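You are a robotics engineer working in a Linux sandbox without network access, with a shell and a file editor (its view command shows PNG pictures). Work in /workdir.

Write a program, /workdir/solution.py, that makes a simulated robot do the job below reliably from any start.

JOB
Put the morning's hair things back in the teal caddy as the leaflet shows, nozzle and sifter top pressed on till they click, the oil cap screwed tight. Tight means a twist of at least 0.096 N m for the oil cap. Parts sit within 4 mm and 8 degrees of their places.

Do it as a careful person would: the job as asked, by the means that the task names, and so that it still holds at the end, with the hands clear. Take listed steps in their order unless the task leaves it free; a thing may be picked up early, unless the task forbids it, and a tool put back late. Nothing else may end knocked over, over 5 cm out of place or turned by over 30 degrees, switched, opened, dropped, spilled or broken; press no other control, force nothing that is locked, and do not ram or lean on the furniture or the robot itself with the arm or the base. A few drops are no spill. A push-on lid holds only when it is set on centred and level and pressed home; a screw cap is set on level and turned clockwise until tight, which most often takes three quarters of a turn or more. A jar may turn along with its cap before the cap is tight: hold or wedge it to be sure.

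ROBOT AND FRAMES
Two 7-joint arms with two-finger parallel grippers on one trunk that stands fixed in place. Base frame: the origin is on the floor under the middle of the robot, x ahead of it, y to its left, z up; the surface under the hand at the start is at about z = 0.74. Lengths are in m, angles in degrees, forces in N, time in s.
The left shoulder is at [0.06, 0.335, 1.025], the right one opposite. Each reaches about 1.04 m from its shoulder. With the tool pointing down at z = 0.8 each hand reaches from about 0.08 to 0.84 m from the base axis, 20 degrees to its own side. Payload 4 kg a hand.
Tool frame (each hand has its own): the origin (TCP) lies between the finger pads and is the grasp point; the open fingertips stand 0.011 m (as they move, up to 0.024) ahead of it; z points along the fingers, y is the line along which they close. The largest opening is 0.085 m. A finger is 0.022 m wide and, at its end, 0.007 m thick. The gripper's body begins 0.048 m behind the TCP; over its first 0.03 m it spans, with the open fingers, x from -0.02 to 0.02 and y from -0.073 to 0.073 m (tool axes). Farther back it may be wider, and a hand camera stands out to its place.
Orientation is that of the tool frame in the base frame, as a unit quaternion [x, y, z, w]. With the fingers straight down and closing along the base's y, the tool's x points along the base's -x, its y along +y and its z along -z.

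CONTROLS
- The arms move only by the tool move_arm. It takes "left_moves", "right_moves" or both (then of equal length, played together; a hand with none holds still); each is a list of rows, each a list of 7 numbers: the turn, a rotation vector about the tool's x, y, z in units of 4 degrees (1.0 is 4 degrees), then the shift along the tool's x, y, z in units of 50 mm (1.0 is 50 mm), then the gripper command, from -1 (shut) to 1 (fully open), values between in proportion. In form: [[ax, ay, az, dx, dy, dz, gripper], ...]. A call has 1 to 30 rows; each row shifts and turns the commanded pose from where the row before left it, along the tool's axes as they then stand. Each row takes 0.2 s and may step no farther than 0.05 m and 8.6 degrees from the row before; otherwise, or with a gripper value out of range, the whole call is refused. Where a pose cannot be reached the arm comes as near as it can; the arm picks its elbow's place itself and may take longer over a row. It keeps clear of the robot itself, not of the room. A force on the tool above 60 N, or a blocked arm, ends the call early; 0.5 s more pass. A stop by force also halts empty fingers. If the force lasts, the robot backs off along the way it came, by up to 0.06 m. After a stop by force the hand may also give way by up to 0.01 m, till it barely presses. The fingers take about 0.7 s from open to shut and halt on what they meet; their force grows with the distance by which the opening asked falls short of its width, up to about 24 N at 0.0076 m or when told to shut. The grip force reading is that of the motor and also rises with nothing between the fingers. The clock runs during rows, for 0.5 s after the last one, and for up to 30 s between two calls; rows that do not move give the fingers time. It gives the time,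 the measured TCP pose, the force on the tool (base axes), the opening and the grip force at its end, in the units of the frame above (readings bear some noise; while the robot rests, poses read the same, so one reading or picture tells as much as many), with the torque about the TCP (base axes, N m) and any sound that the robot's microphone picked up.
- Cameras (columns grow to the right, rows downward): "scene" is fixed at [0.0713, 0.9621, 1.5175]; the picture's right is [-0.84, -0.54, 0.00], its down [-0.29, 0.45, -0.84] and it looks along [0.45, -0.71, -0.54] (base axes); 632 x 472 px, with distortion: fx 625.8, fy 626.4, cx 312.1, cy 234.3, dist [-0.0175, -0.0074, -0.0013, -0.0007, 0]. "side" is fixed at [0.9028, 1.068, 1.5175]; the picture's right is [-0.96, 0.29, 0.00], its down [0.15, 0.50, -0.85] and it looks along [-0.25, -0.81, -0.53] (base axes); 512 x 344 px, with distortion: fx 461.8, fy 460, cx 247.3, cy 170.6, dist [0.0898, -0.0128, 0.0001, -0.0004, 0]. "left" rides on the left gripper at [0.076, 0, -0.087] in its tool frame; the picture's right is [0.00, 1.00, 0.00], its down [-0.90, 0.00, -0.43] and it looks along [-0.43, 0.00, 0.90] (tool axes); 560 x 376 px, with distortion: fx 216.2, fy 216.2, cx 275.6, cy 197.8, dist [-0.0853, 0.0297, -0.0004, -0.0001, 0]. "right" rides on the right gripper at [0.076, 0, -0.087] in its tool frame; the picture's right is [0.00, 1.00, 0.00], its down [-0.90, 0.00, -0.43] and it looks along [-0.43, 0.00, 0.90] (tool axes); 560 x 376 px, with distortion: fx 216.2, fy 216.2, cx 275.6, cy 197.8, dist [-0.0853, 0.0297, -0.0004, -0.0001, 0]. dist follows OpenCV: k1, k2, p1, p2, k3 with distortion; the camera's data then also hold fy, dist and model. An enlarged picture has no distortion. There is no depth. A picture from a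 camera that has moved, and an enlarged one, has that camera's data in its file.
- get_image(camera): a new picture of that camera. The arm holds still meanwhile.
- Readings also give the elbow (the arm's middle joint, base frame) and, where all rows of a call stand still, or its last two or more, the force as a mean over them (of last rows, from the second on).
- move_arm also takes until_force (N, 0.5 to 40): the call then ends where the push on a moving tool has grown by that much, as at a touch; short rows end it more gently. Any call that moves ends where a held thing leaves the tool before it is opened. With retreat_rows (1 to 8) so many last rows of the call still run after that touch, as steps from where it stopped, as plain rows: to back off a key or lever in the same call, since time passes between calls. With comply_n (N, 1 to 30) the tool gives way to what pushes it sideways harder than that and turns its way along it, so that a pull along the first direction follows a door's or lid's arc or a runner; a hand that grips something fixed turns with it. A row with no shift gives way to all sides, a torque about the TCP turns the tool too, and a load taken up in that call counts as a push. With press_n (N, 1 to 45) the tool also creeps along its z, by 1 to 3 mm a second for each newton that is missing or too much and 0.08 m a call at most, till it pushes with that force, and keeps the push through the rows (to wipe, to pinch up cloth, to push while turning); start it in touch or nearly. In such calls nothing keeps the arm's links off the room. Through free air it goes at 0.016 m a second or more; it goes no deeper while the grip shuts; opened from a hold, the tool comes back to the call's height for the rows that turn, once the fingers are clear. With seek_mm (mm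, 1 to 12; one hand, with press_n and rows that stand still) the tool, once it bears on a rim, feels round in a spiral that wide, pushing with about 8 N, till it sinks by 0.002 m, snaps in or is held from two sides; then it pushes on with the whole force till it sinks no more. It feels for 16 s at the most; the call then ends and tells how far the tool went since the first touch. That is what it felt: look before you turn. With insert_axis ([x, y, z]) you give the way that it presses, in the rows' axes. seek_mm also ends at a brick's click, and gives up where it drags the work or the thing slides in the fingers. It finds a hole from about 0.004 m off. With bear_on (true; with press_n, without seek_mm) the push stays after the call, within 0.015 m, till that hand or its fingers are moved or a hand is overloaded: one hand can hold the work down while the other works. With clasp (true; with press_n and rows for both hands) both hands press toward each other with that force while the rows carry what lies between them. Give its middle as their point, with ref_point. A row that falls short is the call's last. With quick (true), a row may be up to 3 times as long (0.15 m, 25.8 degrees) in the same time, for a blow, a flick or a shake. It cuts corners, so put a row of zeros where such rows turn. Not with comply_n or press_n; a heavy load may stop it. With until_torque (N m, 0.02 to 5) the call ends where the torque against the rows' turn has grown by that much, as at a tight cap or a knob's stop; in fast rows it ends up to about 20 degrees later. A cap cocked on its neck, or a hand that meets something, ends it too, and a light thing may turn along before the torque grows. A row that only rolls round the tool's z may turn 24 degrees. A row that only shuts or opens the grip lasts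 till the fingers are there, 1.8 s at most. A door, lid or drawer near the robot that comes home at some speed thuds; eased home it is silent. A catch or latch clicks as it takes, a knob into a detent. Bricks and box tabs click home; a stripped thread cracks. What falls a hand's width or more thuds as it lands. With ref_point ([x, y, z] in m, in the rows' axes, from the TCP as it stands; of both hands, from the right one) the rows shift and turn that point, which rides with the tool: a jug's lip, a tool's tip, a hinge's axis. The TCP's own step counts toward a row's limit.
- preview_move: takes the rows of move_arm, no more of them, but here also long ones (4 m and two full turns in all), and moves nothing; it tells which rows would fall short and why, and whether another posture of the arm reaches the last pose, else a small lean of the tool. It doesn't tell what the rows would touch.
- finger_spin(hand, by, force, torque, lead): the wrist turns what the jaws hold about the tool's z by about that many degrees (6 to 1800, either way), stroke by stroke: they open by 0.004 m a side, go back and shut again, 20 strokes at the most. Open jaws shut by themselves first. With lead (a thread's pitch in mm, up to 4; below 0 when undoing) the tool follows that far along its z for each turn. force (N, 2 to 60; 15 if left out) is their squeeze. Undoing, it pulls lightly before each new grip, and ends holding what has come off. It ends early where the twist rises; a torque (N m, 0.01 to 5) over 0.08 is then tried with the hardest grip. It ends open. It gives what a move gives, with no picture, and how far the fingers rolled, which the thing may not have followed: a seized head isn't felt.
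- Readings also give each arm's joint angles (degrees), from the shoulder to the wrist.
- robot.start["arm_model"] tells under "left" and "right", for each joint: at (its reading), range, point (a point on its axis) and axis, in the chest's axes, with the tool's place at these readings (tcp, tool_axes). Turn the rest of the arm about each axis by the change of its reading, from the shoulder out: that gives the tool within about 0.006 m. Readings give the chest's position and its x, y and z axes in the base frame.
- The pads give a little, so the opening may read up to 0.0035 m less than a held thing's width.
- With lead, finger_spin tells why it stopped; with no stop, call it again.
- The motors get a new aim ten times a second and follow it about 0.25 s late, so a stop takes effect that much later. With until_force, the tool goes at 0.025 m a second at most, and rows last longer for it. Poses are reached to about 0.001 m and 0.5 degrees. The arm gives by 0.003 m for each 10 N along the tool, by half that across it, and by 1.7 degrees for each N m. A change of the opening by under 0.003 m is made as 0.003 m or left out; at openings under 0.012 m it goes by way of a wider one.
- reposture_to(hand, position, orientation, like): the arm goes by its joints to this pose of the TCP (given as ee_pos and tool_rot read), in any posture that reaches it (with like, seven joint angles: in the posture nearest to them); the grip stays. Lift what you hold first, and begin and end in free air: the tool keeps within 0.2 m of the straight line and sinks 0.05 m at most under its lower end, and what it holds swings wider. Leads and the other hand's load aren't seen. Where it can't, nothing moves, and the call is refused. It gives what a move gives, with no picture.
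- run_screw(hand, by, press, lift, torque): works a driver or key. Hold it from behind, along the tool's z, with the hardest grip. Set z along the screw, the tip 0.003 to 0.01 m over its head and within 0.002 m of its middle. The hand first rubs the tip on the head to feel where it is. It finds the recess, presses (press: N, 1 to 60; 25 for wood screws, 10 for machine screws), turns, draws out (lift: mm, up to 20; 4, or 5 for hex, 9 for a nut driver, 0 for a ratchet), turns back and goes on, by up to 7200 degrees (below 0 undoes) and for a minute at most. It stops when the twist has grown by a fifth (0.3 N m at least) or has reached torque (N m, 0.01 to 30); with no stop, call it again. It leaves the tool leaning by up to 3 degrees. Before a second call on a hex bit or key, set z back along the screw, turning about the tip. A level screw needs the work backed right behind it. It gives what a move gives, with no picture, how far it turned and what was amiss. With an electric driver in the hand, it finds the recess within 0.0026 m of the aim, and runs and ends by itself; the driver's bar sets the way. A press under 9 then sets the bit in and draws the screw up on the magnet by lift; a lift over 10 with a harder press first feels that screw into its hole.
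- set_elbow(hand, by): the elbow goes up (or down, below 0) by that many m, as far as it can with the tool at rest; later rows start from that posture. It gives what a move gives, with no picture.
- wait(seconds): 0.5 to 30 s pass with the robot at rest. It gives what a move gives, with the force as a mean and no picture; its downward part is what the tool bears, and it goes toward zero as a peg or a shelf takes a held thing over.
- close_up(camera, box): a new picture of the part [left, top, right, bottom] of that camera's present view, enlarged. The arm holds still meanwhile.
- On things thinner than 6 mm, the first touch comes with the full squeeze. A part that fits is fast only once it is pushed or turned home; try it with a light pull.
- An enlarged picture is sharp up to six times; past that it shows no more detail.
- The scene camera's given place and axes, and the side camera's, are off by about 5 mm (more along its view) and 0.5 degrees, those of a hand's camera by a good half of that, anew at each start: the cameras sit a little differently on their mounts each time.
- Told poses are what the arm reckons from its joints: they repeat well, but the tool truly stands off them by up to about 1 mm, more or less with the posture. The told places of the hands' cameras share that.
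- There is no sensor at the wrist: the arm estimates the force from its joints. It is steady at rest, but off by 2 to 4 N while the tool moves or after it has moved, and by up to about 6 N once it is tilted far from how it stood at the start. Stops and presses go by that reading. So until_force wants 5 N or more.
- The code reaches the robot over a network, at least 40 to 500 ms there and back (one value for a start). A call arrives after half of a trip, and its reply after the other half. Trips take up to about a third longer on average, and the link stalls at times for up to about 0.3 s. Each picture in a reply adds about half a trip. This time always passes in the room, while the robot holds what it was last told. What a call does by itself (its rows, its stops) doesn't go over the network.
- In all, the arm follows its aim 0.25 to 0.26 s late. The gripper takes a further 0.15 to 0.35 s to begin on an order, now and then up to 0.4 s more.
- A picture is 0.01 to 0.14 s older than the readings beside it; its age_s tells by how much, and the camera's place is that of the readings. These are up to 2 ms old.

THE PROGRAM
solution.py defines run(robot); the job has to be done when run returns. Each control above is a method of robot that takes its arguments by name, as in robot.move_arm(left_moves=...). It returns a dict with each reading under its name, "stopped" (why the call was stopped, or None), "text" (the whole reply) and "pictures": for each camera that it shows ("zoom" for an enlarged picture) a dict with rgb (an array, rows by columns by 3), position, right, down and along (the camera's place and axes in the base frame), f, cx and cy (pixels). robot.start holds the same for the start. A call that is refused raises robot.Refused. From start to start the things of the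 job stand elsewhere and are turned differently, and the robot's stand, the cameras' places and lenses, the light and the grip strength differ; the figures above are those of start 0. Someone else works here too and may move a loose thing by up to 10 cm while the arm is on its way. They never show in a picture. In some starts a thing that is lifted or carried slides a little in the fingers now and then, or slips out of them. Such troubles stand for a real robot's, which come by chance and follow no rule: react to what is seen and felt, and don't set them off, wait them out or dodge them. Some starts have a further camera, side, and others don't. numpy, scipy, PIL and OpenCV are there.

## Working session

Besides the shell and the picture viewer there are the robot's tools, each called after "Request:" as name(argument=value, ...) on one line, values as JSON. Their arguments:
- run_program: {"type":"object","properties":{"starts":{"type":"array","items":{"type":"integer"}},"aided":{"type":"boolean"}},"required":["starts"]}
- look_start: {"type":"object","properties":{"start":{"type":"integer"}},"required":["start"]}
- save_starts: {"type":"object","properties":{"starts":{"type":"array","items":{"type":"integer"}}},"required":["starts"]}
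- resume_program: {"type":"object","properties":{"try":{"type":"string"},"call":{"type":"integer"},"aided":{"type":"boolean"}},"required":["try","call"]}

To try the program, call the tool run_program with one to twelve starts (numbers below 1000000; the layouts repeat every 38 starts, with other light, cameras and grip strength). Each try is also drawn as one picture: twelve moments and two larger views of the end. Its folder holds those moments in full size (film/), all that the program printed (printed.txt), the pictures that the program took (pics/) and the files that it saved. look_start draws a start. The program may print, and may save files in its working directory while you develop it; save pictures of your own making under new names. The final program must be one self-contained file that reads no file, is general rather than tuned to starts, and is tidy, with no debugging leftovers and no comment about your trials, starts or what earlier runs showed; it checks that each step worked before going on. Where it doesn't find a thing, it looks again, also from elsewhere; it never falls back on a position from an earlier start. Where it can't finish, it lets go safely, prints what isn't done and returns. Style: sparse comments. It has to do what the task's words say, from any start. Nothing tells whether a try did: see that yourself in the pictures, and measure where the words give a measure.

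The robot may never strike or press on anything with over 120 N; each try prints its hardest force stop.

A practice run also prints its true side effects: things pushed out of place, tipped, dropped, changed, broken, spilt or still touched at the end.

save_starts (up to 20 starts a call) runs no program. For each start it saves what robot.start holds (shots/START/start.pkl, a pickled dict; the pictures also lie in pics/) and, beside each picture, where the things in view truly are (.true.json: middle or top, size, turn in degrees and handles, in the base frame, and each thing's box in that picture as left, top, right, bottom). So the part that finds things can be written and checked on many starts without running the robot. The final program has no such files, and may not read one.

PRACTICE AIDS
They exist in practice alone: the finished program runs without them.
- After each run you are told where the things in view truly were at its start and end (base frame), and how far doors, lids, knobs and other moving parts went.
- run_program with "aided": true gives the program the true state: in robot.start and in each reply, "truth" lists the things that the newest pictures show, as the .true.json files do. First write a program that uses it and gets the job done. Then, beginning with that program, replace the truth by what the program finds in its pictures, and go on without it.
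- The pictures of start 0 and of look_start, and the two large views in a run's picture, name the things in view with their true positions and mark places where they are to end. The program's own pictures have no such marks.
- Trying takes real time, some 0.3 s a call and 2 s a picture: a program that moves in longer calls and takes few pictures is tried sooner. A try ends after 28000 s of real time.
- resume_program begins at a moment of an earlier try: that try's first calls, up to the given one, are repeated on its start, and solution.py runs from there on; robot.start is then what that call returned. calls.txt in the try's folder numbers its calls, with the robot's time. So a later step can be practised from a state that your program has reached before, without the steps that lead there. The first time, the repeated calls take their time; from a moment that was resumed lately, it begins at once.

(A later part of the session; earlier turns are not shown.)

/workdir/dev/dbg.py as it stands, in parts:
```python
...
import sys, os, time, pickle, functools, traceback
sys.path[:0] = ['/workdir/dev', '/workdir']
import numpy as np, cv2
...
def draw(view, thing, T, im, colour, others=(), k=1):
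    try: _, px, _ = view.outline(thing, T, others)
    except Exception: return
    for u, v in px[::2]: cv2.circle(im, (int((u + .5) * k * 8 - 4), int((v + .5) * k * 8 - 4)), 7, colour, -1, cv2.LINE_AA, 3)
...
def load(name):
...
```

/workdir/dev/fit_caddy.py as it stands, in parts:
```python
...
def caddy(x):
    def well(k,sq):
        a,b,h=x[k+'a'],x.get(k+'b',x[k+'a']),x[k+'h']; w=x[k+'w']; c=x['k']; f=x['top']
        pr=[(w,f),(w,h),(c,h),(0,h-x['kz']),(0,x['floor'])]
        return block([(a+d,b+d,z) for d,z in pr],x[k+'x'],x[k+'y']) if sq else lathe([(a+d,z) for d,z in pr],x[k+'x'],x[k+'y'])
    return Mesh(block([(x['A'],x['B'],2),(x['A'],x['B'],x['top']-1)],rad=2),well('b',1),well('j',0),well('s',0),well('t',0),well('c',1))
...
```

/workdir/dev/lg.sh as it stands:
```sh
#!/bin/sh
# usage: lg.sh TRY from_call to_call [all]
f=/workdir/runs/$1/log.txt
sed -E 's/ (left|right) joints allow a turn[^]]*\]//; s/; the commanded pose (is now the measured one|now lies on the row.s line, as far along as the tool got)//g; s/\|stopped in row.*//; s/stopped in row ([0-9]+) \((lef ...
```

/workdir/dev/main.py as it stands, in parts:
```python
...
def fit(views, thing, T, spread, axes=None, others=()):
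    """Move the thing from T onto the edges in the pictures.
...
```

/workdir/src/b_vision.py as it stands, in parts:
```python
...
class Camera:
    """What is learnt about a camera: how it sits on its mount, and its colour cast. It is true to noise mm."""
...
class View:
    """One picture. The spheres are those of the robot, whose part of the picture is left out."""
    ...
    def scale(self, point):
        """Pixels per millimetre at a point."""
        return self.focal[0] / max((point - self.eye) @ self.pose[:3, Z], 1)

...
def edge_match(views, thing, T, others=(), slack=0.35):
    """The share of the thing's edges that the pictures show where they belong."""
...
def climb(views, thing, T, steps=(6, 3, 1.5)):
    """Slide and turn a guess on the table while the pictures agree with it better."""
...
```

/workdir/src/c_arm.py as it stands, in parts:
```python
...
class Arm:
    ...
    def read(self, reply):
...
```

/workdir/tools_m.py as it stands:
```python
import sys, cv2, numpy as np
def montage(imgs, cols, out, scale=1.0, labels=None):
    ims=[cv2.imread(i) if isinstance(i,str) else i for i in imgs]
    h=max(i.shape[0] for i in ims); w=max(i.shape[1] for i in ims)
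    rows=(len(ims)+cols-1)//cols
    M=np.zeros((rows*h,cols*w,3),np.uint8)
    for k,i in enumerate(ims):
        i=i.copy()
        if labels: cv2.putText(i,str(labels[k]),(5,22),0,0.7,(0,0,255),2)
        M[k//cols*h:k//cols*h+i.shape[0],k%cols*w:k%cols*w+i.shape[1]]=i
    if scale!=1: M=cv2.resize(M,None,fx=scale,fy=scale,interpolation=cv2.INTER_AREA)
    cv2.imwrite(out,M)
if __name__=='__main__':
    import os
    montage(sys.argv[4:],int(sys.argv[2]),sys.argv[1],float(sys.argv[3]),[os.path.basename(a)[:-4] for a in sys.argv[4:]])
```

```bash
cd /workdir && grep -E "raised|= make_room|= measure |choose_push|= search|= insert|insert|hand_over|set_down|= find_again" runs/026_start73/log.txt | uniq | cut -c1-190 | sed -E 's/ +/ /g' | awk '!/raised/ || $0!=p; {p=$0}' | cut -d' ' -f3- | uniq | head -70
```

```text
c2 = measure None cpu 0.6 [comb at [636.6 341.8 742. ] err [ 0.6 -0.2 -1. ] yaw_err 0.4 tilt 90.5/90 age 0]
c2 choose_push comb snap/004_choose_push.pkl
c2 raised Trouble neither hand can get at the comb
c6 = measure None cpu 0.5 [comb at [636.7 342. 742. ] err [ 0.7 0. -1. ] yaw_err 0.4 tilt 90.5/90 age 0]
c6 choose_push comb snap/008_choose_push.pkl
c6 raised Trouble neither hand can get at the comb
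c10 = measure None cpu 0.4 [comb at [636.6 342. 742. ] err [ 0.6 -0. -1. ] yaw_err 0.4 tilt 90.5/90 age 0]
c10 choose_push comb snap/012_choose_push.pkl
c10 raised Trouble neither hand can get at the comb
c14 = measure None cpu 0.5 [comb at [636.7 342. 741.9] err [ 0.7 0. -1.1] yaw_err 0.4 tilt 90.5/90 age 0]
c14 choose_push comb snap/016_choose_push.pkl
c14 raised Trouble neither hand can get at the comb
c18 = measure None cpu 0.3 [comb at [636.8 342.1 742. ] err [ 0.8 0.1 -1. ] yaw_err 0.4 tilt 90.5/90 age 0]
c18 choose_push comb snap/020_choose_push.pkl
c18 raised Trouble neither hand can get at the comb
c22 = measure None cpu 0.8 [comb at [636.9 342.1 742.1] err [ 0.9 0.1 -0.9] yaw_err 0.4 tilt 90.5/90 age 0]
c22 choose_push comb snap/024_choose_push.pkl
c22 raised Trouble neither hand can get at the comb
c26 = measure None cpu 0.5 [comb at [636.9 342. 742.2] err [ 0.9 0. -0.8] yaw_err 0.4 tilt 90.5/90 age 0]
c26 choose_push comb snap/028_choose_push.pkl
c26 = choose_push (left,[687. 363. 765.2],[648.3 352.7 765.2]) cpu 1.3
c32 = make_room None cpu 2.8 [comb at [636.9 342. 742.2] err [14.9 14. -0.8] yaw_err 4.4 tilt 90.5/90 age 0]
c32 raised Trouble the comb could not be gripped where it was
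c39 = search (View,View,View,View) cpu 0.3 [comb at [621.6 327.9 743. ] err [-0.4 -0.1 -0. ] yaw_err -1.1 tilt 90.0/90 age 0]
c39 = find_again None cpu 0.9 [comb at [621.6 327.9 743. ] err [-0.4 -0.1 -0. ] yaw_err -1.1 tilt 90.0/90 age 0]
c41 = measure None cpu 0.8 [comb at [623.4 328.2 742.7] err [ 1.4 0.2 -0.3] yaw_err -0.4 tilt 90.0/90 age 0]
c41 choose_push comb snap/032_choose_push.pkl
c41 = choose_push (left,[727.8 309.4 765.2],[689.1 319.7 765.2]) cpu 1.4
c46 = make_room None cpu 3.4 [comb at [623.4 328.2 742.7] err [30.4 -7.8 -0.3] yaw_err 0.6 tilt 90.0/90 age 0]
c46 raised Trouble the comb could not be gripped where it was
c53 = search (View,View,View,View) cpu 0.4 [comb at [593.6 334.9 743. ] err [ 0.6 -1.1 -0. ] yaw_err -0.1 tilt 90.0/90 age 0]
c53 = find_again None cpu 1.3 [comb at [593.6 334.9 743. ] err [ 0.6 -1.1 -0. ] yaw_err -0.1 tilt 90.0/90 age 0]
c57 = measure None cpu 0.7 [comb at [594.8 336.5 742.9] err [ 1.8 0.5 -0.1] yaw_err 0.4 tilt 90.0/90 age 0]
c59 = measure None cpu 1.0 [comb at [594.8 336.5 742.5] err [ 1.8 0.5 -0.5] yaw_err 0.4 tilt 90.0/90 age 0]
c61 = measure None cpu 1.0 [comb at [594.8 336.5 742.4] err [ 1.8 0.5 -0.6] yaw_err 0.3 tilt 90.0/90 age 0]
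c69 hand_over left [530. -90. 920.] [ 5. 0. 166.1] 
c88 insert right 0 
c101 > move_arm right_moves=10 press_n=10 insert_axis=[-0.52, -0.0, 0.85] seek_mm=3 -> [680.7 93.4 919.9] o=6.0 F=[-4. -0.7 7.2] Tz=0.09 q=[ 16 62 -24 39 -7 67 66] rig
c105 raised Trouble the comb did not go in
c108 insert right 0 
c120 raised Trouble the right hand did not get where it was sent
c120 raised Trouble the comb could not be put back
c127 set_down right 
```

```bash
cd /workdir && sh dev/lg.sh 026_start73 69 121 all | grep -vE "> (close_up|get_image)|advance|= take|take " | cut -c1-200 | head -90
```

```text
c69 measure_held left (View,View,View) 040_measure_held
c69 fit comb moved [-0.4 -0.1 0.5] [1.2 -0.1 0. ] match [0.78, 0.63, 0.0] 047_comb
c69 fit comb moved [-0.5 0. 0.4] [1.3 -0. 0. ] match [0.73, 0.61, 0.0] 048_comb
c69 fit comb moved [-0.4 -0. 0.5] [1.3 -0.1 0. ] match [0.77, 0.63, 0.0] 049_comb
c69 = measure_held 0.62 [comb at [593.9 336.6 767.7] err [0.9 0.6 -1.3] yaw_err 0.4 tilt 89.0/90]
c69 = pick None [comb at [593.9 336.6 767.7] err [0.9 0.6 -1.3] yaw_err 0.4 tilt 89.0/90]
c69 choose_handover left comb 041_choose_handover
c69 = choose_handover ([530. -90. 920.],[5. 0. 166.1])
c69 hand_over left [530. -90. 920.] [5. 0. 166.1] 
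c69 drive left [530. -90. 920.] None 
c70 > left=23 -> [524.3 -63. 1015.4] o=21.9 F=[0.3 -0.3 0.1] Tz=-0.08 q=[-9 44 -37 92 -56 48 74] 
c71 > set_elbow hand=left by=0.15 -> [523.8 -63.2 1015.1] o=21.9 F=[-0.3 1.5 0.1] Tz=-0.05 q=[0 41 -22 93 -66 56 80] left hand out of reach, approached as far as the arm can: row 1
c72 > left=5 -> [529.7 -89.5 919.5] o=21.9 F=[-0.1 -0.1 -0.1] Tz=0.19 q=[-2 54 -27 98 -80 47 105] 
c72 = drive None [comb at [540. -119. 935.8] err [3. 5. 3.8] yaw_err 0.2 tilt 43.7/51]
c75 measure_held left (View,View,View) 042_measure_held
c75 fit comb moved [0.3 1.7 1.1] [-1.2 -0.1 -0. ] match [0.55, 0.31, 0.13] 050_comb
c75 fit comb moved [0. 7.3 -1.7] [-12.6 -0.1 -0. ] match [0.89, 0.33, 0.82] 051_comb
c75 fit comb moved [-0.1 0.3 0.5] [0.4 0.7 0. ] match [0.68, 0.43, 0.12] 052_comb
c75 = measure_held 4.41 [comb at [537.7 -126.3 932.6] err [0.7 -1.3 -0.4] yaw_err 0.5 tilt 51.0/51]
c75 drive right [599. -190.1 1031.1] 50 
c76 > right=15 -> [599.1 -188.8 1030.3] o=50.1 F=[1.5 0.5 -1.4] Tz=0.28 q=[-7 41 -12 58 -22 89 -6] 
c77 fit comb moved [0.3 -3.4 -1.6] [-0.2 0. 0.4] match [0.82, 0.45] 053_comb
c77 fit comb moved [0.3 -3.5 -1.6] [-0.3 0. 1.5] match [0.82, 0.47] 054_comb
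c77 tell_ends comb (View) 
c77 = tell_ends False [comb at [536.9 -122.7 933.4] err [-0.1 1.3 0.4] yaw_err 0.9 tilt 51.1/51]
c77 close_on right comb Grips [5. 0. 166.1] 
c78 > right=1 -> [596.9 -182.8 1024.7] o=21.9 F=[0.7 0.1 -0.7] Tz=0.15 q=[-7 41 -12 61 -22 86 -6] 
c79 > right=1 -> [596.8 -181.5 1021.7] o=21.9 F=[1.6 -0.4 0.3] Tz=0.19 q=[-7 41 -12 61 -22 86 -6] 
c80 > right=5 until_force=8 -> [589.3 -156.8 980.4] o=21.9 F=[0.4 0.5 -1.1] Tz=0.31 q=[-5 42 -13 67 -23 79 -4] 
c81 > right=1 -> [589.4 -157.2 980.4] o=6.0 F=[0.6 -0.1 -1. ] Tz=0.27 q=[-5 42 -13 67 -23 79 -4] 
c81 = close_on None [comb at [536.9 -122.7 933.4] err [-0.1 1.3 0.4] yaw_err 0.9 tilt 51.1/50]
c82 > left=1 -> [529.5 -89.4 920.3] o=62.4 F=[0.5 0.8 1.1] Tz=-0.01 q=[-1 54 -27 98 -80 46 105] 
c83 > left=3 -> [528.9 -23.8 944.6] o=62.4 F=[0.2 -0.9 0.9] Tz=0.00 q=[-8 50 -25 101 -74 53 102] 
c84 > wait seconds=0.5 
c86 fit comb moved [-1. -0.7 3.5] [-0.4 0.9 0. ] match [0.7, 1.0] 055_comb
c87 > left=3 -> [529.4 22.9 961.6] o=62.4 F=[0.4 -0.5 1.4] Tz=0.15 q=[-13 47 -24 101 -70 58 99] 
c87 drive left [329.9 340. 1150. ] 
c88 > left=12 -> [330. 340.6 1149.2] o=62.4 F=[-0.5 0.2 -0.1] Tz=-0.04 q=[-20 -6 -14 93 -2 93 102] 
c88 choose_seat right comb 043_choose_seat
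c88 = choose_seat 0
c88 insert right 0 
c88 drive right [679.7 90.9 980.5] None 
c89 > right=24 -> [679.7 91. 981.2] o=6.0 F=[0.1 1.8 -1.5] Tz=0.12 q=[17 60 -24 30 -7 77 66] 
c89 = drive None [comb at [679.4 87.6 906.2] err [-1.6 0.6 3.2] yaw_err -0.4 tilt 0.3/1]
c92 measure_seat comb (View,View,View) 044_measure_seat
c92 fit caddy moved [-2. -0.5 -0.1] [0. 0. -0.4] match [0.91] 056_caddy
c92 fit caddy moved [0.5 -0.8 0.1] [-0. 0. 0.] match [0.48] 057_caddy
c92 fit caddy moved [0.7 0.7 0.3] [-0. -0. -0.] match [0.82] 058_caddy
c92 = measure_seat None [caddy at [635.4 141.8 774.4] err [-0.6 0.8 0.4] yaw_err 0.3 tilt 0.1/0]
c92 measure_held right (View,View,View) 045_measure_held
c92 fit comb moved [0.4 0.5 0.5] [0.6 -0.2 1. ] match [0.8, 0.35, 0.74] 059_comb
c92 fit comb moved [0.3 0.5 0.6] [0.5 -0.2 0.9] match [0.67, 0.35, 0.76] 060_comb
c92 fit comb moved [0.7 1.1 0.6] [0.7 -0.4 0.8] match [0.72, 0.55, 0.82] 061_comb
c92 = measure_held 0.55 [comb at [679.5 87.1 905.8] err [-1.5 1.1 3.8] yaw_err 0.7 tilt 0.4/1]
c93 > right=1 -> [678.9 92.2 967.8] o=6.0 F=[1.2 0.7 -1.2] Tz=0.14 q=[17 60 -24 33 -7 75 65] 
c96 measure_seat comb (View,View,View) 046_measure_seat
c96 fit caddy moved [-0.2 -0.1 0.2] [0. 0. -0.1] match [0.92] 062_caddy
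c96 fit caddy moved [0.2 -0. -0.1] [0. 0. -0.] match [0.45] 063_caddy
c96 fit caddy moved [0.8 0.7 0.3] [-0. -0. -0.] match [0.87] 064_caddy
c96 = measure_seat None [caddy at [635.4 142. 774.5] err [-0.6 1. 0.5] yaw_err 0.3 tilt 0.1/0]
c96 measure_held right (View,View,View) 047_measure_held
c96 fit comb moved [-0.3 -0.5 1.3] [0. 0.1 0.3] match [0.83, 0.56, 0.76] 065_comb
c96 fit comb moved [-0.3 -0.5 1.7] [-0. 0.1 0.3] match [0.89, 0.54, 0.76] 066_comb
c96 fit comb moved [-0.3 -0.5 3.5] [-0. 0.1 0.3] match [0.82, 0.54, 0.75] 067_comb
c96 = measure_held 1.35 [comb at [677.4 88.7 893.9] err [-1.6 1.7 4.9] yaw_err 1.1 tilt 0.2/1]
c97 > right=1 -> [679.1 92.6 961.7] o=6.0 F=[1.7 -0.4 0.1] Tz=0.44 q=[17 60 -24 34 -7 74 65] 
c98 > right=1 -> [679. 92.5 962.3] o=6.0 F=[1.7 -0.4 0.3] Tz=0.44 q=[17 60 -24 34 -7 74 65] 
c99 > right=1 -> [679. 93.3 962.6] o=6.0 F=[-0.2 -0.5 -1.1] Tz=0.19 q=[17 60 -24 35 -7 73 64] 
c100 > right=9 until_force=7 -> [679.5 92.4 920.1] o=6.0 F=[-0.1 1. -0.7] Tz=0.24 q=[16 61 -24 40 -7 66 67] STOP r9 touch
c101 > right=10 press_n=10 insert_axis=[-0.52, -0.0, 0.85] seek_mm=3 -> [680.7 93.4 919.9] o=6.0 F=[-4. -0.7 7.2] Tz=0.09 q=[16 62 -24 39 -7 67 66] |the right tool went since the first touch: [0.0013,
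c102 > right=2 until_force=10 -> [681. 93.3 920.1] o=6.0 F=[-1.2 0.6 0. ] Tz=0.16 q=[16 62 -24 38 -7 68 66] STOP r2 touch
c103 > right=2 until_force=10 -> [681.1 93.1 920. ] o=6.0 F=[0.3 -0.1 0.2] Tz=0.32 q=[16 62 -24 38 -7 68 66] STOP r2 touch
c104 > right=2 until_force=10 -> [681.3 93. 919.8] o=6.0 F=[-1.5 -1. 8.1] Tz=0.35 q=[16 62 -24 38 -7 68 66] 
c105 > right=5 -> [680.6 92.7 974.8] o=6.0 F=[1. -0.5 -2.1] Tz=0.12 q=[17 60 -24 33 -7 74 64] 
c105 raised Trouble the comb did not go in
c105 recover 
c108 measure_held right (View,View,View) 048_measure_held
c108 fit comb moved [0.2 -0.2 0.9] [-0.2 -0.4 0.2] match [0.0, 0.51, 0.82] 068_comb
c108 fit comb moved [0.3 -0.1 2.1] [0.1 -0.6 0.2] match [0.0, 0.5, 0.78] 069_comb
c108 fit comb moved [0.2 -0.2 1.2] [-0.1 -0.5 0.3] match [0.0, 0.52, 0.79] 070_comb
c108 = measure_held 0.96 [comb at [679.3 89.1 902.7] err [-1.7 1.1 5.7] yaw_err 1.5 tilt 0.5/1]
c108 choose_seat right comb 049_choose_seat
c108 = choose_seat 0
c108 insert right 0 
c108 drive right [679.3 92.4 977.8] None 
c109 > right=1 -> [679.4 92. 976.1] o=6.0 F=[1.6 0.5 -2.4] Tz=0.04 q=[17 60 -24 33 -7 74 64] 
c109 = drive None [comb at [679. 88.1 903.8] err [-1. 1.1 5.8] yaw_err 1.6 tilt 0.4/1]
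c109 bring_helper right 
c109 drive left [573.1 166.1 934.8] 85 
c110 > left=10 -> [572.6 165.3 933.7] o=85.2 F=[-0.7 0.8 0.5] Tz=0.04 q=[16 34 -24 91 44 59 80] 
```

```bash
cd /workdir && sh dev/lg.sh 026_start73 110 122 all | grep -vE "> (close_up|get_image)|advance|= take|take " | cut -c1-200 | head -50
```

```text
c110 > left=10 -> [572.6 165.3 933.7] o=85.2 F=[-0.7 0.8 0.5] Tz=0.04 q=[16 34 -24 91 44 59 80] 
c110 = bring_helper None [comb at [679. 88.1 903.8] err [-1. 0.1 5.8] yaw_err 1.6 tilt 0.4/0]
c114 measure_seat comb (View,View,View,View) 050_measure_seat
c114 fit caddy moved [0. 0.1 -0.1] [0. 0. 0.] match [0.95] 071_caddy
c114 fit caddy moved [-0.2 1.7 -0.5] [-0. 0. 0.] match [0.44] 072_caddy
c114 fit caddy moved [0.6 0.6 0.3] [-0. 0. -0.] match [0.87] 073_caddy
c114 fit caddy moved [1.6 1.4 0.1] [0. -0. 0.] match [0.8] 074_caddy
c114 = measure_seat None [caddy at [635.4 142. 774.4] err [-0.6 1. 0.4] yaw_err 0.3 tilt 0.0/0]
c114 measure_held right (View,View,View,View) 051_measure_held
c114 fit comb moved [-0.3 -0.4 0.8] [-0.6 0.4 -0.7] match [1.0, 0.36, 0.62, 0.55] 075_comb
c114 fit comb moved [-0.4 -0.6 4.2] [-0.7 0.4 -0.7] match [1.0, 0.41, 0.65, 0.49] 076_comb
c114 fit comb moved [-0.2 -0.2 0.6] [-0.6 0.4 -0.8] match [1.0, 0.29, 0.57, 0.67] 077_comb
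c114 = measure_held 0.88 [comb at [677.6 89.2 903.9] err [-2.4 1.2 5.9] yaw_err 0.8 tilt 0.8/0]
c115 > right=1 -> [679.7 92.6 964.7] o=6.0 F=[0.7 1.6 0.7] Tz=0.22 q=[16 60 -25 36 -7 72 66] 
c119 measure_seat comb (View,View,View,View) 052_measure_seat
c119 fit caddy moved [0. -0.1 0.2] [0. 0. -0.] match [0.95] 078_caddy
c119 fit caddy moved [-2.2 3.3 -0.2] [0. -0. -0.] match [0.6] 079_caddy
c119 fit caddy moved [0.5 0.5 0.2] [-0. 0. -0.] match [0.83] 080_caddy
c119 fit caddy moved [1.6 1.4 0.1] [0. -0. 0.] match [0.79] 081_caddy
c119 = measure_seat None [caddy at [635.3 142. 774.6] err [-0.7 1. 0.6] yaw_err 0.3 tilt 0.0/0]
c119 measure_held right (View,View,View,View) 053_measure_held
c119 fit comb moved [0.6 1.2 0.5] [0.8 -0.4 1. ] match [0.84, 0.6, 0.78, 0.76] 082_comb
c119 fit comb moved [0.6 1.3 2.2] [0.8 -0.4 1.1] match [0.79, 0.62, 0.74, 0.83] 083_comb
c119 fit comb moved [0.6 1.3 0.5] [0.9 -0.4 1.1] match [0.79, 0.61, 0.78, 0.78] 084_comb
c119 = measure_held 0.63 [comb at [680. 89.1 893.7] err [-1. 1.1 7.7] yaw_err 1.3 tilt 0.9/1]
c120 > right=1 -> [679.8 92.6 964.7] o=6.0 F=[2.7 0.2 6. ] Tz=0.26 q=[16 59 -24 37 -7 71 65] 
c120 raised Trouble the right hand did not get where it was sent
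c120 raised Trouble the comb could not be put back
c120 withdraw 
c120 recover 
c121 > left=1 -> [573.2 165.8 934.1] o=85.2 F=[-1.2 1.2 0.5] Tz=-0.02 q=[15 34 -24 91 44 59 81] 
c122 > left=4 -> [553.4 149.4 988.8] o=85.2 F=[-0.5 1.4 0.3] Tz=-0.16 q=[17 29 -26 88 41 67 83] 
```

```bash
cd /workdir && python tools_m.py tmp/a.png 1 0.9 runs/026_start73/ov/082_comb.jpg runs/026_start73/ov/079_caddy.jpg runs/026_start73/ov/055_comb.jpg
```

```text
(no output)
```

View /workdir/tmp/a.png

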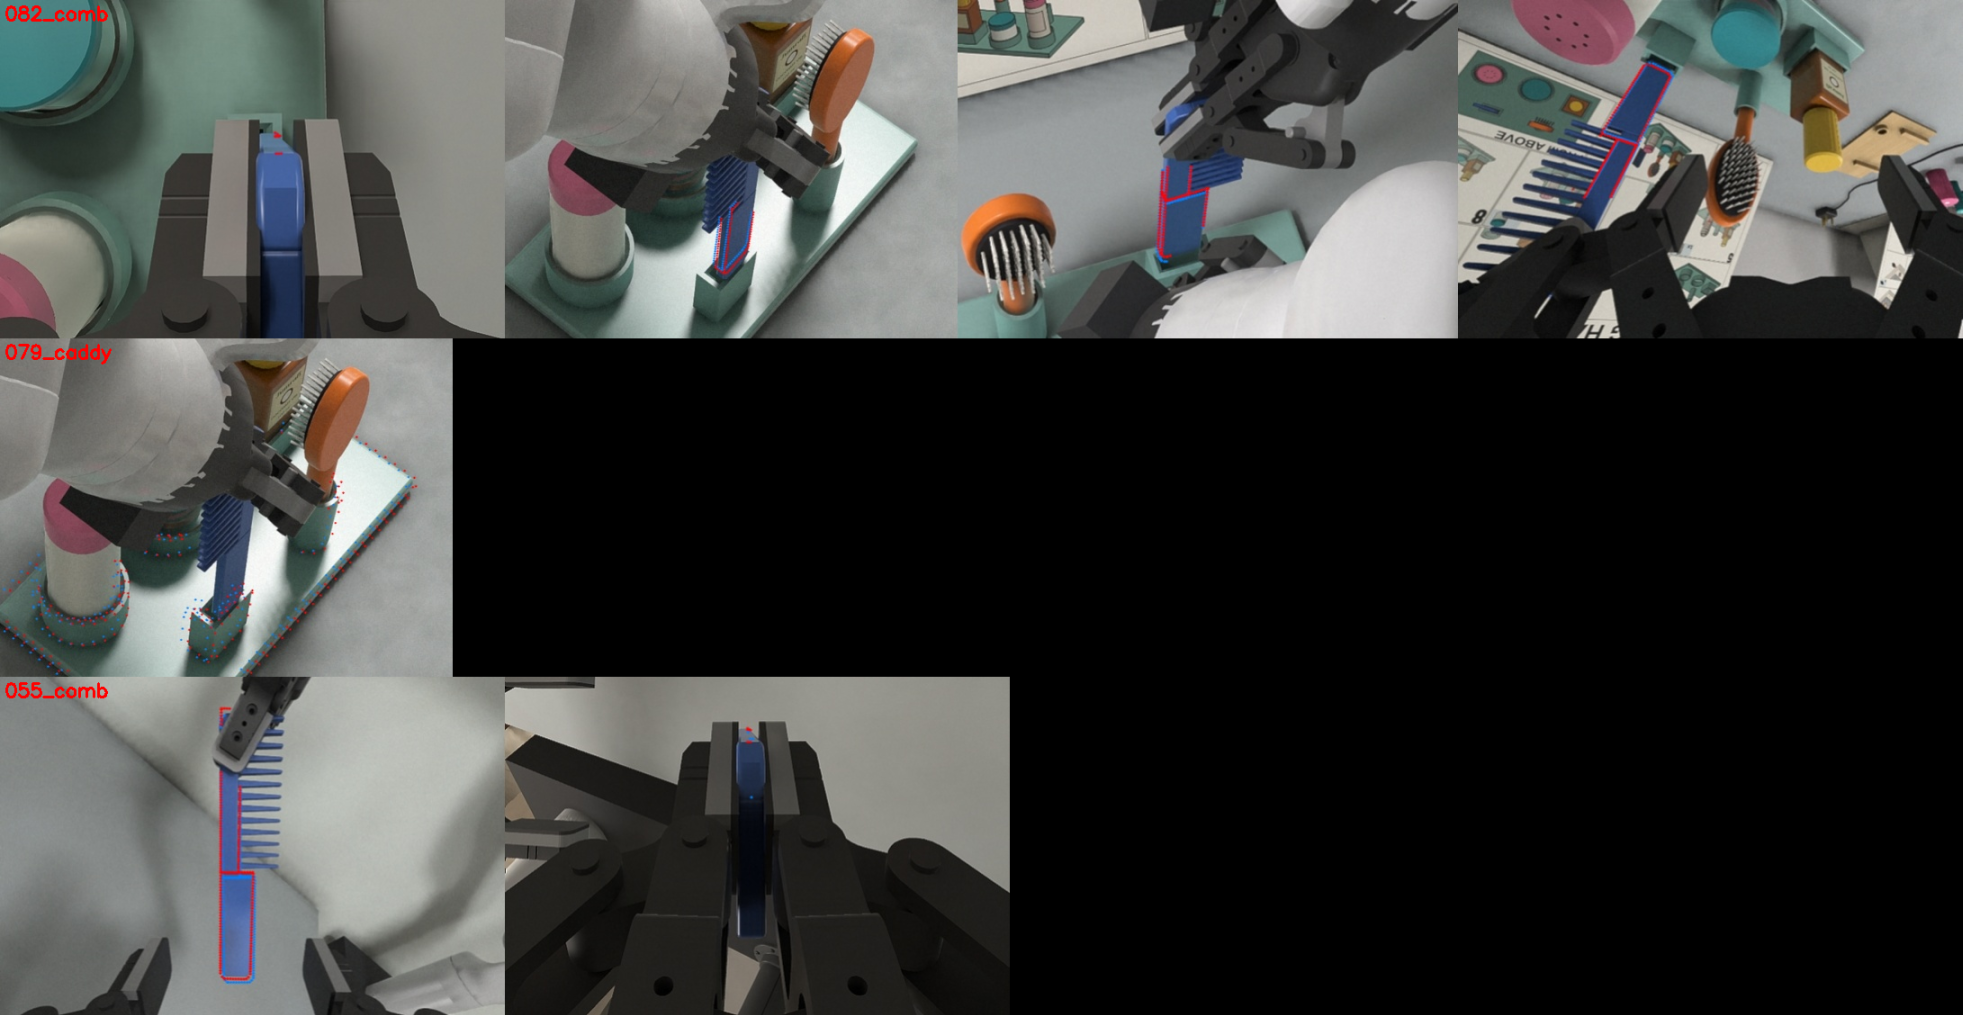

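```bash
cd /workdir && grep -E "fit caddy|mount" runs/023_start73/log.txt | head -24 | cut -c1-160 | sed -E 's/ +/ /g'; echo; grep -h "mount scene" runs/02[023]*/log.txt | sed -E 's/ +/ /g' | cut -d' ' -f5- | head -32
```

```text
 41.5 c30 fit caddy moved [ 1. 0.2 -0.5] [-0. 0. 0.] match [0.32] ov/001_caddy.jpg
 41.5 c30 fit caddy moved [-0.8 -5.8 0. ] [0. 0. 0.2] match [0.31] ov/002_caddy.jpg
 41.5 c30 fit caddy moved [ 1.5 -2.1 -1.3] [-0. -0.1 0.5] match [0.29] ov/003_caddy.jpg
 41.5 c30 fit caddy moved [ 1.3 -1.9 -1.1] [-0. -0. 1.4] match [0.32] ov/004_caddy.jpg
 41.5 c30 fit caddy moved [ 1.2 2.9 -0.7] [-0. 0.1 -0.5] match [0.33] ov/005_caddy.jpg
 41.5 c30 fit caddy moved [-0.4 0.7 -0.6] [ 0.1 -0. 1. ] match [0.33] ov/006_caddy.jpg
 41.5 c30 fit caddy moved [-0.1 -0.7 -1.2] [0. 0.1 0. ] match [0.26] ov/007_caddy.jpg
 41.5 c30 fit caddy moved [ 0.7 0.2 -0.1] [-0. 0.1 -0.3] match [0.31] ov/008_caddy.jpg
 41.5 c30 fit caddy moved [1.4 1.6 0.4] [-0. 0. -0.7] match [0.28] ov/009_caddy.jpg
 41.5 c30 fit caddy moved [ 0.7 1.1 -0.4] [ 0.1 0.1 -0.2] match [0.34] ov/010_caddy.jpg
 41.5 c30 fit caddy moved [ 0.2 -0.7 -2.2] [-0.4 -0. -0. ] match [0.86] ov/011_caddy.jpg
 41.5 c30 fit caddy moved [-3.4 -0.3 -4.4] [0.1 0.1 0. ] match [0.83] ov/012_caddy.jpg
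 41.5 c30 fit caddy moved [-0.8 2.6 -4.1] [ 0. 0. -1.3] match [0.86] ov/013_caddy.jpg
 41.5 c30 fit caddy moved [-1.6 -0.3 -3.1] [-0.1 -0.1 0.7] match [0.86] ov/014_caddy.jpg
 41.5 c30 fit caddy moved [ 1.2 1.5 -2.4] [ 0. 0.2 -0.5] match [0.83] ov/015_caddy.jpg
 41.5 c30 fit caddy moved [ 1. 0.5 -2.5] [-0.4 -0.2 0.1] match [0.75] ov/016_caddy.jpg
 41.5 c30 fit caddy moved [-2.3 -0.4 -2.4] [-0.3 -0.1 0.3] match [0.82] ov/017_caddy.jpg
 41.5 c30 fit caddy moved [ 0.4 -1. -3.7] [ 0.2 0.2 -0.3] match [0.8] ov/018_caddy.jpg
 41.5 c30 fit caddy moved [ 2.2 11.5 -0.8] [-0.1 0.1 -1.1] match [0.54] ov/019_caddy.jpg
 41.5 c30 fit caddy moved [-0.3 -1.8 2.7] [-0.2 -0.2 -0.2] match [0.78] ov/020_caddy.jpg
 41.5 c30 mount scene [0.21, 0.0, -0.82] [ 2.7 -4.1 4.2]
 41.5 c30 mount right [-0.02, 0.03, 0.21] [-3.4 -0.7 -3.8]
 41.5 c30 mount left [0.12, -0.06, -0.44] [ 0.4 1.9 -0.7]
 41.5 c30 mount side [-0.05, -0.35, 0.07] [-1.8 0.6 1.2]

scene [0.07, -0.04, 0.01] [-0.4 0.3 0.4]
scene [0.1, 0.18, 0.04] [ 0.9 -0.4 1.4]
scene [-0.06, 0.3, -0.1] [ 3.2 1.6 -2.8]
scene [0.04, -0.19, -0.25] [-0.6 -0.6 1.2]
scene [0.1, 0.07, -0.18] [ 1.6 0.3 -0.2]
scene [-0.01, 0.58, -0.04] [ 6.5 0.5 -0.9]
scene [-0.09, 0.28, 0.13] [ 0.2 2.8 -5.4]
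scene [0.0, 0.26, -0.2] [ 1.3 -0.1 0.2]
scene [-0.23, 0.06, -0.03] [ 0.2 5. -8.2]
scene [0.01, -0.11, -0.16] [ 0.1 -0.2 0.5]
scene [0.14, 0.01, 0.44] [-2.1 -1.9 3.2]
scene [-0.02, -0.15, 0.08] [-1.1 0.6 -0.7]
scene [0.21, 0.2, 0.17] [ 1.2 -0.3 0.2]
scene [-0.33, -0.8, -0.2] [-1.5 1.4 -0.5]
scene [-0.18, 0.01, 0.04] [-1.6 5.8 -9.2]
scene [0.38, -0.08, -0.16] [0.3 0.1 0.8]
scene [-0.12, 0.37, 0.16] [ 0.9 -0. -0.6]
scene [-0.16, 0.18, 0.3] [-1. 2.7 -5.1]
scene [-0.05, 0.34, 0.66] [-0.4 0.2 -0.5]
scene [0.03, 0.27, -0.18] [ 3.5 -1.1 2.2]
scene [-0.22, 0.11, -0.2] [ 0.9 3.9 -4.4]
scene [0.3, 0.1, 0.03] [-1.7 0.3 -0.7]
scene [0.2, -0.13, 0.15] [-1.4 0.3 -0.1]
scene [0.22, -0.06, -0.26] [ 1.5 -1.7 2.6]
scene [0.11, 0.28, 0.01] [ 1.1 -0.5 -0.6]
scene [0.18, -0.29, 0.04] [-1.4 2. -3.7]
scene [-0.1, -0.11, 0.47] [-1.4 1. -1.5]
scene [0.21, 0.0, -0.82] [ 2.7 -4.1 4.2]
scene [0.5, 0.15, 0.1] [ 1. -3.4 6.4]
scene [-0.52, 0.27, 0.21] [ -1. 4. -16.7]
```

```bash
cd /workdir && python - <<'EOF'
import re,glob,numpy as np
for f in sorted(glob.glob('runs/02[023]*/log.txt')):
    s=open(f).read(); s=s[:s.index('mount')]
    m=np.array([float(x) for x in re.findall(r'fit caddy.*match \[(.*?)\]',s)]).reshape(2,-1); m=m[m.sum(1).argmax()]
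    print(f[5:-8],'hands min %.2f med %.2f'%(m[:8].min(),np.median(m[:8])),'fixed',m[8:]) if m.min()<0.7 else 0
EOF
ls runs/023_start73/snap | head -5
```

```text
020_start19 hands min 0.47 med 0.79 fixed [0.85 0.82]
022_start46 hands min 0.69 med 0.79 fixed [0.81 0.9 ]
022_start48 hands min 0.42 med 0.82 fixed [0.81 0.8 ]
022_start50 hands min 0.67 med 0.83 fixed [0.87 0.85]
023_start64 hands min 0.77 med 0.83 fixed [0.62 0.87]
023_start67 hands min 0.68 med 0.80 fixed [0.78 0.83]
023_start70 hands min 0.68 med 0.80 fixed [0.89 0.87]
023_start73 hands min 0.75 med 0.83 fixed [0.54 0.78]
023_start75 hands min 0.63 med 0.78 fixed [0.63 0.87]
001_survey.pkl
002_read_label.pkl
003_notice.pkl
004_measure.pkl
005_read_label.pkl
```

```bash
cd /workdir && ls runs/023_start73/pics | head -50 | tr '\n' ' '; cat runs/023_start73/pics/$(ls runs/023_start73/pics | grep json | sed -n 22p)
```

```text
000_left.json 000_left.png 000_right.json 000_right.png 000_scene.json 000_scene.png 000_side.json 000_side.png 005_right.json 005_right.png 006_zoom.json 006_zoom.png 009_right.json 009_right.png 010_zoom.json 010_zoom.png 012_right.json 012_right.png 013_zoom.json 013_zoom.png 016_right.json 016_right.png 017_zoom.json 017_zoom.png 021_left.json 021_left.png 022_zoom.json 022_zoom.png 024_left.json 024_left.png 025_zoom.json 025_zoom.png 028_left.json 028_left.png 029_zoom.json 029_zoom.png 031_left.json 031_left.png 032_zoom.json 032_zoom.png 035_zoom.json 035_zoom.png 036_zoom.json 036_zoom.png 039_right.json 039_right.png 040_zoom.json 040_zoom.png 043_left.json 043_left.png {"position": [0.3193, 0.2312, 1.7427], "right": [-0.2685, -0.9633, 0.0], "down": [-0.9016, 0.2513, -0.3522], "along": [0.3393, -0.0946, -0.9359], "f": 1205.3, "cx": 250.2, "cy": 119.6, "age_s": 0.035}
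```

```bash
cd /workdir && cat > dev/t_cal.py <<'EOF'
import sys; sys.path[:0]=['/workdir/dev']
from dbg import *
import glob, json
def pics(run):
    out=[]
    for j in sorted(glob.glob(run+'/pics/*_zoom.json'))[:16]:
        d=json.load(open(j)); d['rgb']=cv2.imread(j[:-4]+'png')[...,::-1].copy(); out.append(d)
    return out
none=(np.array([[0,0,-1e4]]),np.array([1.]))
for run in sys.argv[1:]:
    job,_=load(run+'/snap/001_survey.pkl'); caddy=job.caddy; P=pics(run)
    k=next(i for i,p in enumerate(P) if norm(1000*np.array(p['position'])-job.first['scene'].told[:3,3])<5)
    start=caddy.pose; res=[]
    for i,p in enumerate(P[k-8:k+2]):
        name='scene' if i==8 else 'side' if i==9 else 'left'
        if name not in job.first: continue
        cam=Camera(job.first[name].camera.noise); cam.white=job.first[name].camera.white
        v=View(p,cam,none); T=climb([v],caddy,start)[1]; sp=(5,5,2,.4,.4,2)
        a=fit([v],caddy,T,sp); b=fit([v],caddy,a,sp); c=fit([v],caddy,start,sp); d=fit([v],caddy,a,(3,3,5,1,1,1))
        res.append([edge_match([v],caddy,x) for x in (a,b,c,d)])
    res=np.array(res); print(run[5:],[(i,r.round(2).tolist()) for i,r in enumerate(res) if np.ptp(r)>0.07 or r.min()<0.65])
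EOF
time python dev/t_cal.py runs/020_start19 runs/022_start48 runs/023_start{64,73,75,67,70} runs/022_start{46,50}
```

```text
020_start19 [(1, [0.82, 0.84, 0.52, 0.84]), (2, [0.56, 0.8, 0.5, 0.8])]
022_start48 [(4, [0.4, 0.39, 0.86, 0.44]), (8, [0.81, 0.81, 0.38, 0.81])]
023_start64 [(8, [0.65, 0.66, 0.68, 0.75])]
023_start73 [(8, [0.4, 0.56, 0.52, 0.39])]
023_start75 [(7, [0.62, 0.61, 0.68, 0.63]), (8, [0.63, 0.64, 0.27, 0.64])]
023_start67 [(0, [0.54, 0.84, 0.84, 0.85]), (8, [0.56, 0.6, 0.56, 0.61])]
023_start70 []
022_start46 []
022_start50 [(0, [0.88, 0.87, 0.69, 0.87])]
real	0m26.521s
user	0m49.466s
sys	0m0.239s
```

```bash
cd /workdir && cat > /tmp/c2.py <<'EOF'
exec(open('/workdir/dev/t_cal.py').read().split('for run in')[0])
ims=[]
for run in sys.argv[1:]:
    job,_=load(run+'/snap/001_survey.pkl'); caddy=job.caddy; P=pics(run)
    p=next(p for i,p in enumerate(P) if norm(1000*np.array(p['position'])-job.first['scene'].told[:3,3])<5)
    cam=Camera(.5); cam.white=job.first['scene'].camera.white
    v=View(p,cam,none); T=climb([v],caddy,caddy.pose)[1]; a=fit([v],caddy,T,(5,5,2,.4,.4,2))
    im=cv2.resize(v.rgb[...,::-1],None,fx=1.5,fy=1.5); draw(v,caddy,T,im,(255,128,0),k=1.5); draw(v,caddy,a,im,(0,0,255),k=1.5); ims.append(cv2.resize(im,(900,672)))
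    print(v.told[:3,3],v.scale(caddy.centre))
cv2.imwrite('/workdir/tmp/a.png',np.vstack([np.hstack(ims[:2]),np.hstack(ims[2:])]))
EOF
python /tmp/c2.py runs/023_start{64,73,75,67}
```

```text
[ 283.3  743.6 1410.3] 1.6768009881790167
[ 905.  -254.8 1632.7] 1.4545126756238127
[-156.1  981.7 1522.7] 1.699928896461087
[ 373.9  650.5 1584.2] 1.6074257985722484
```

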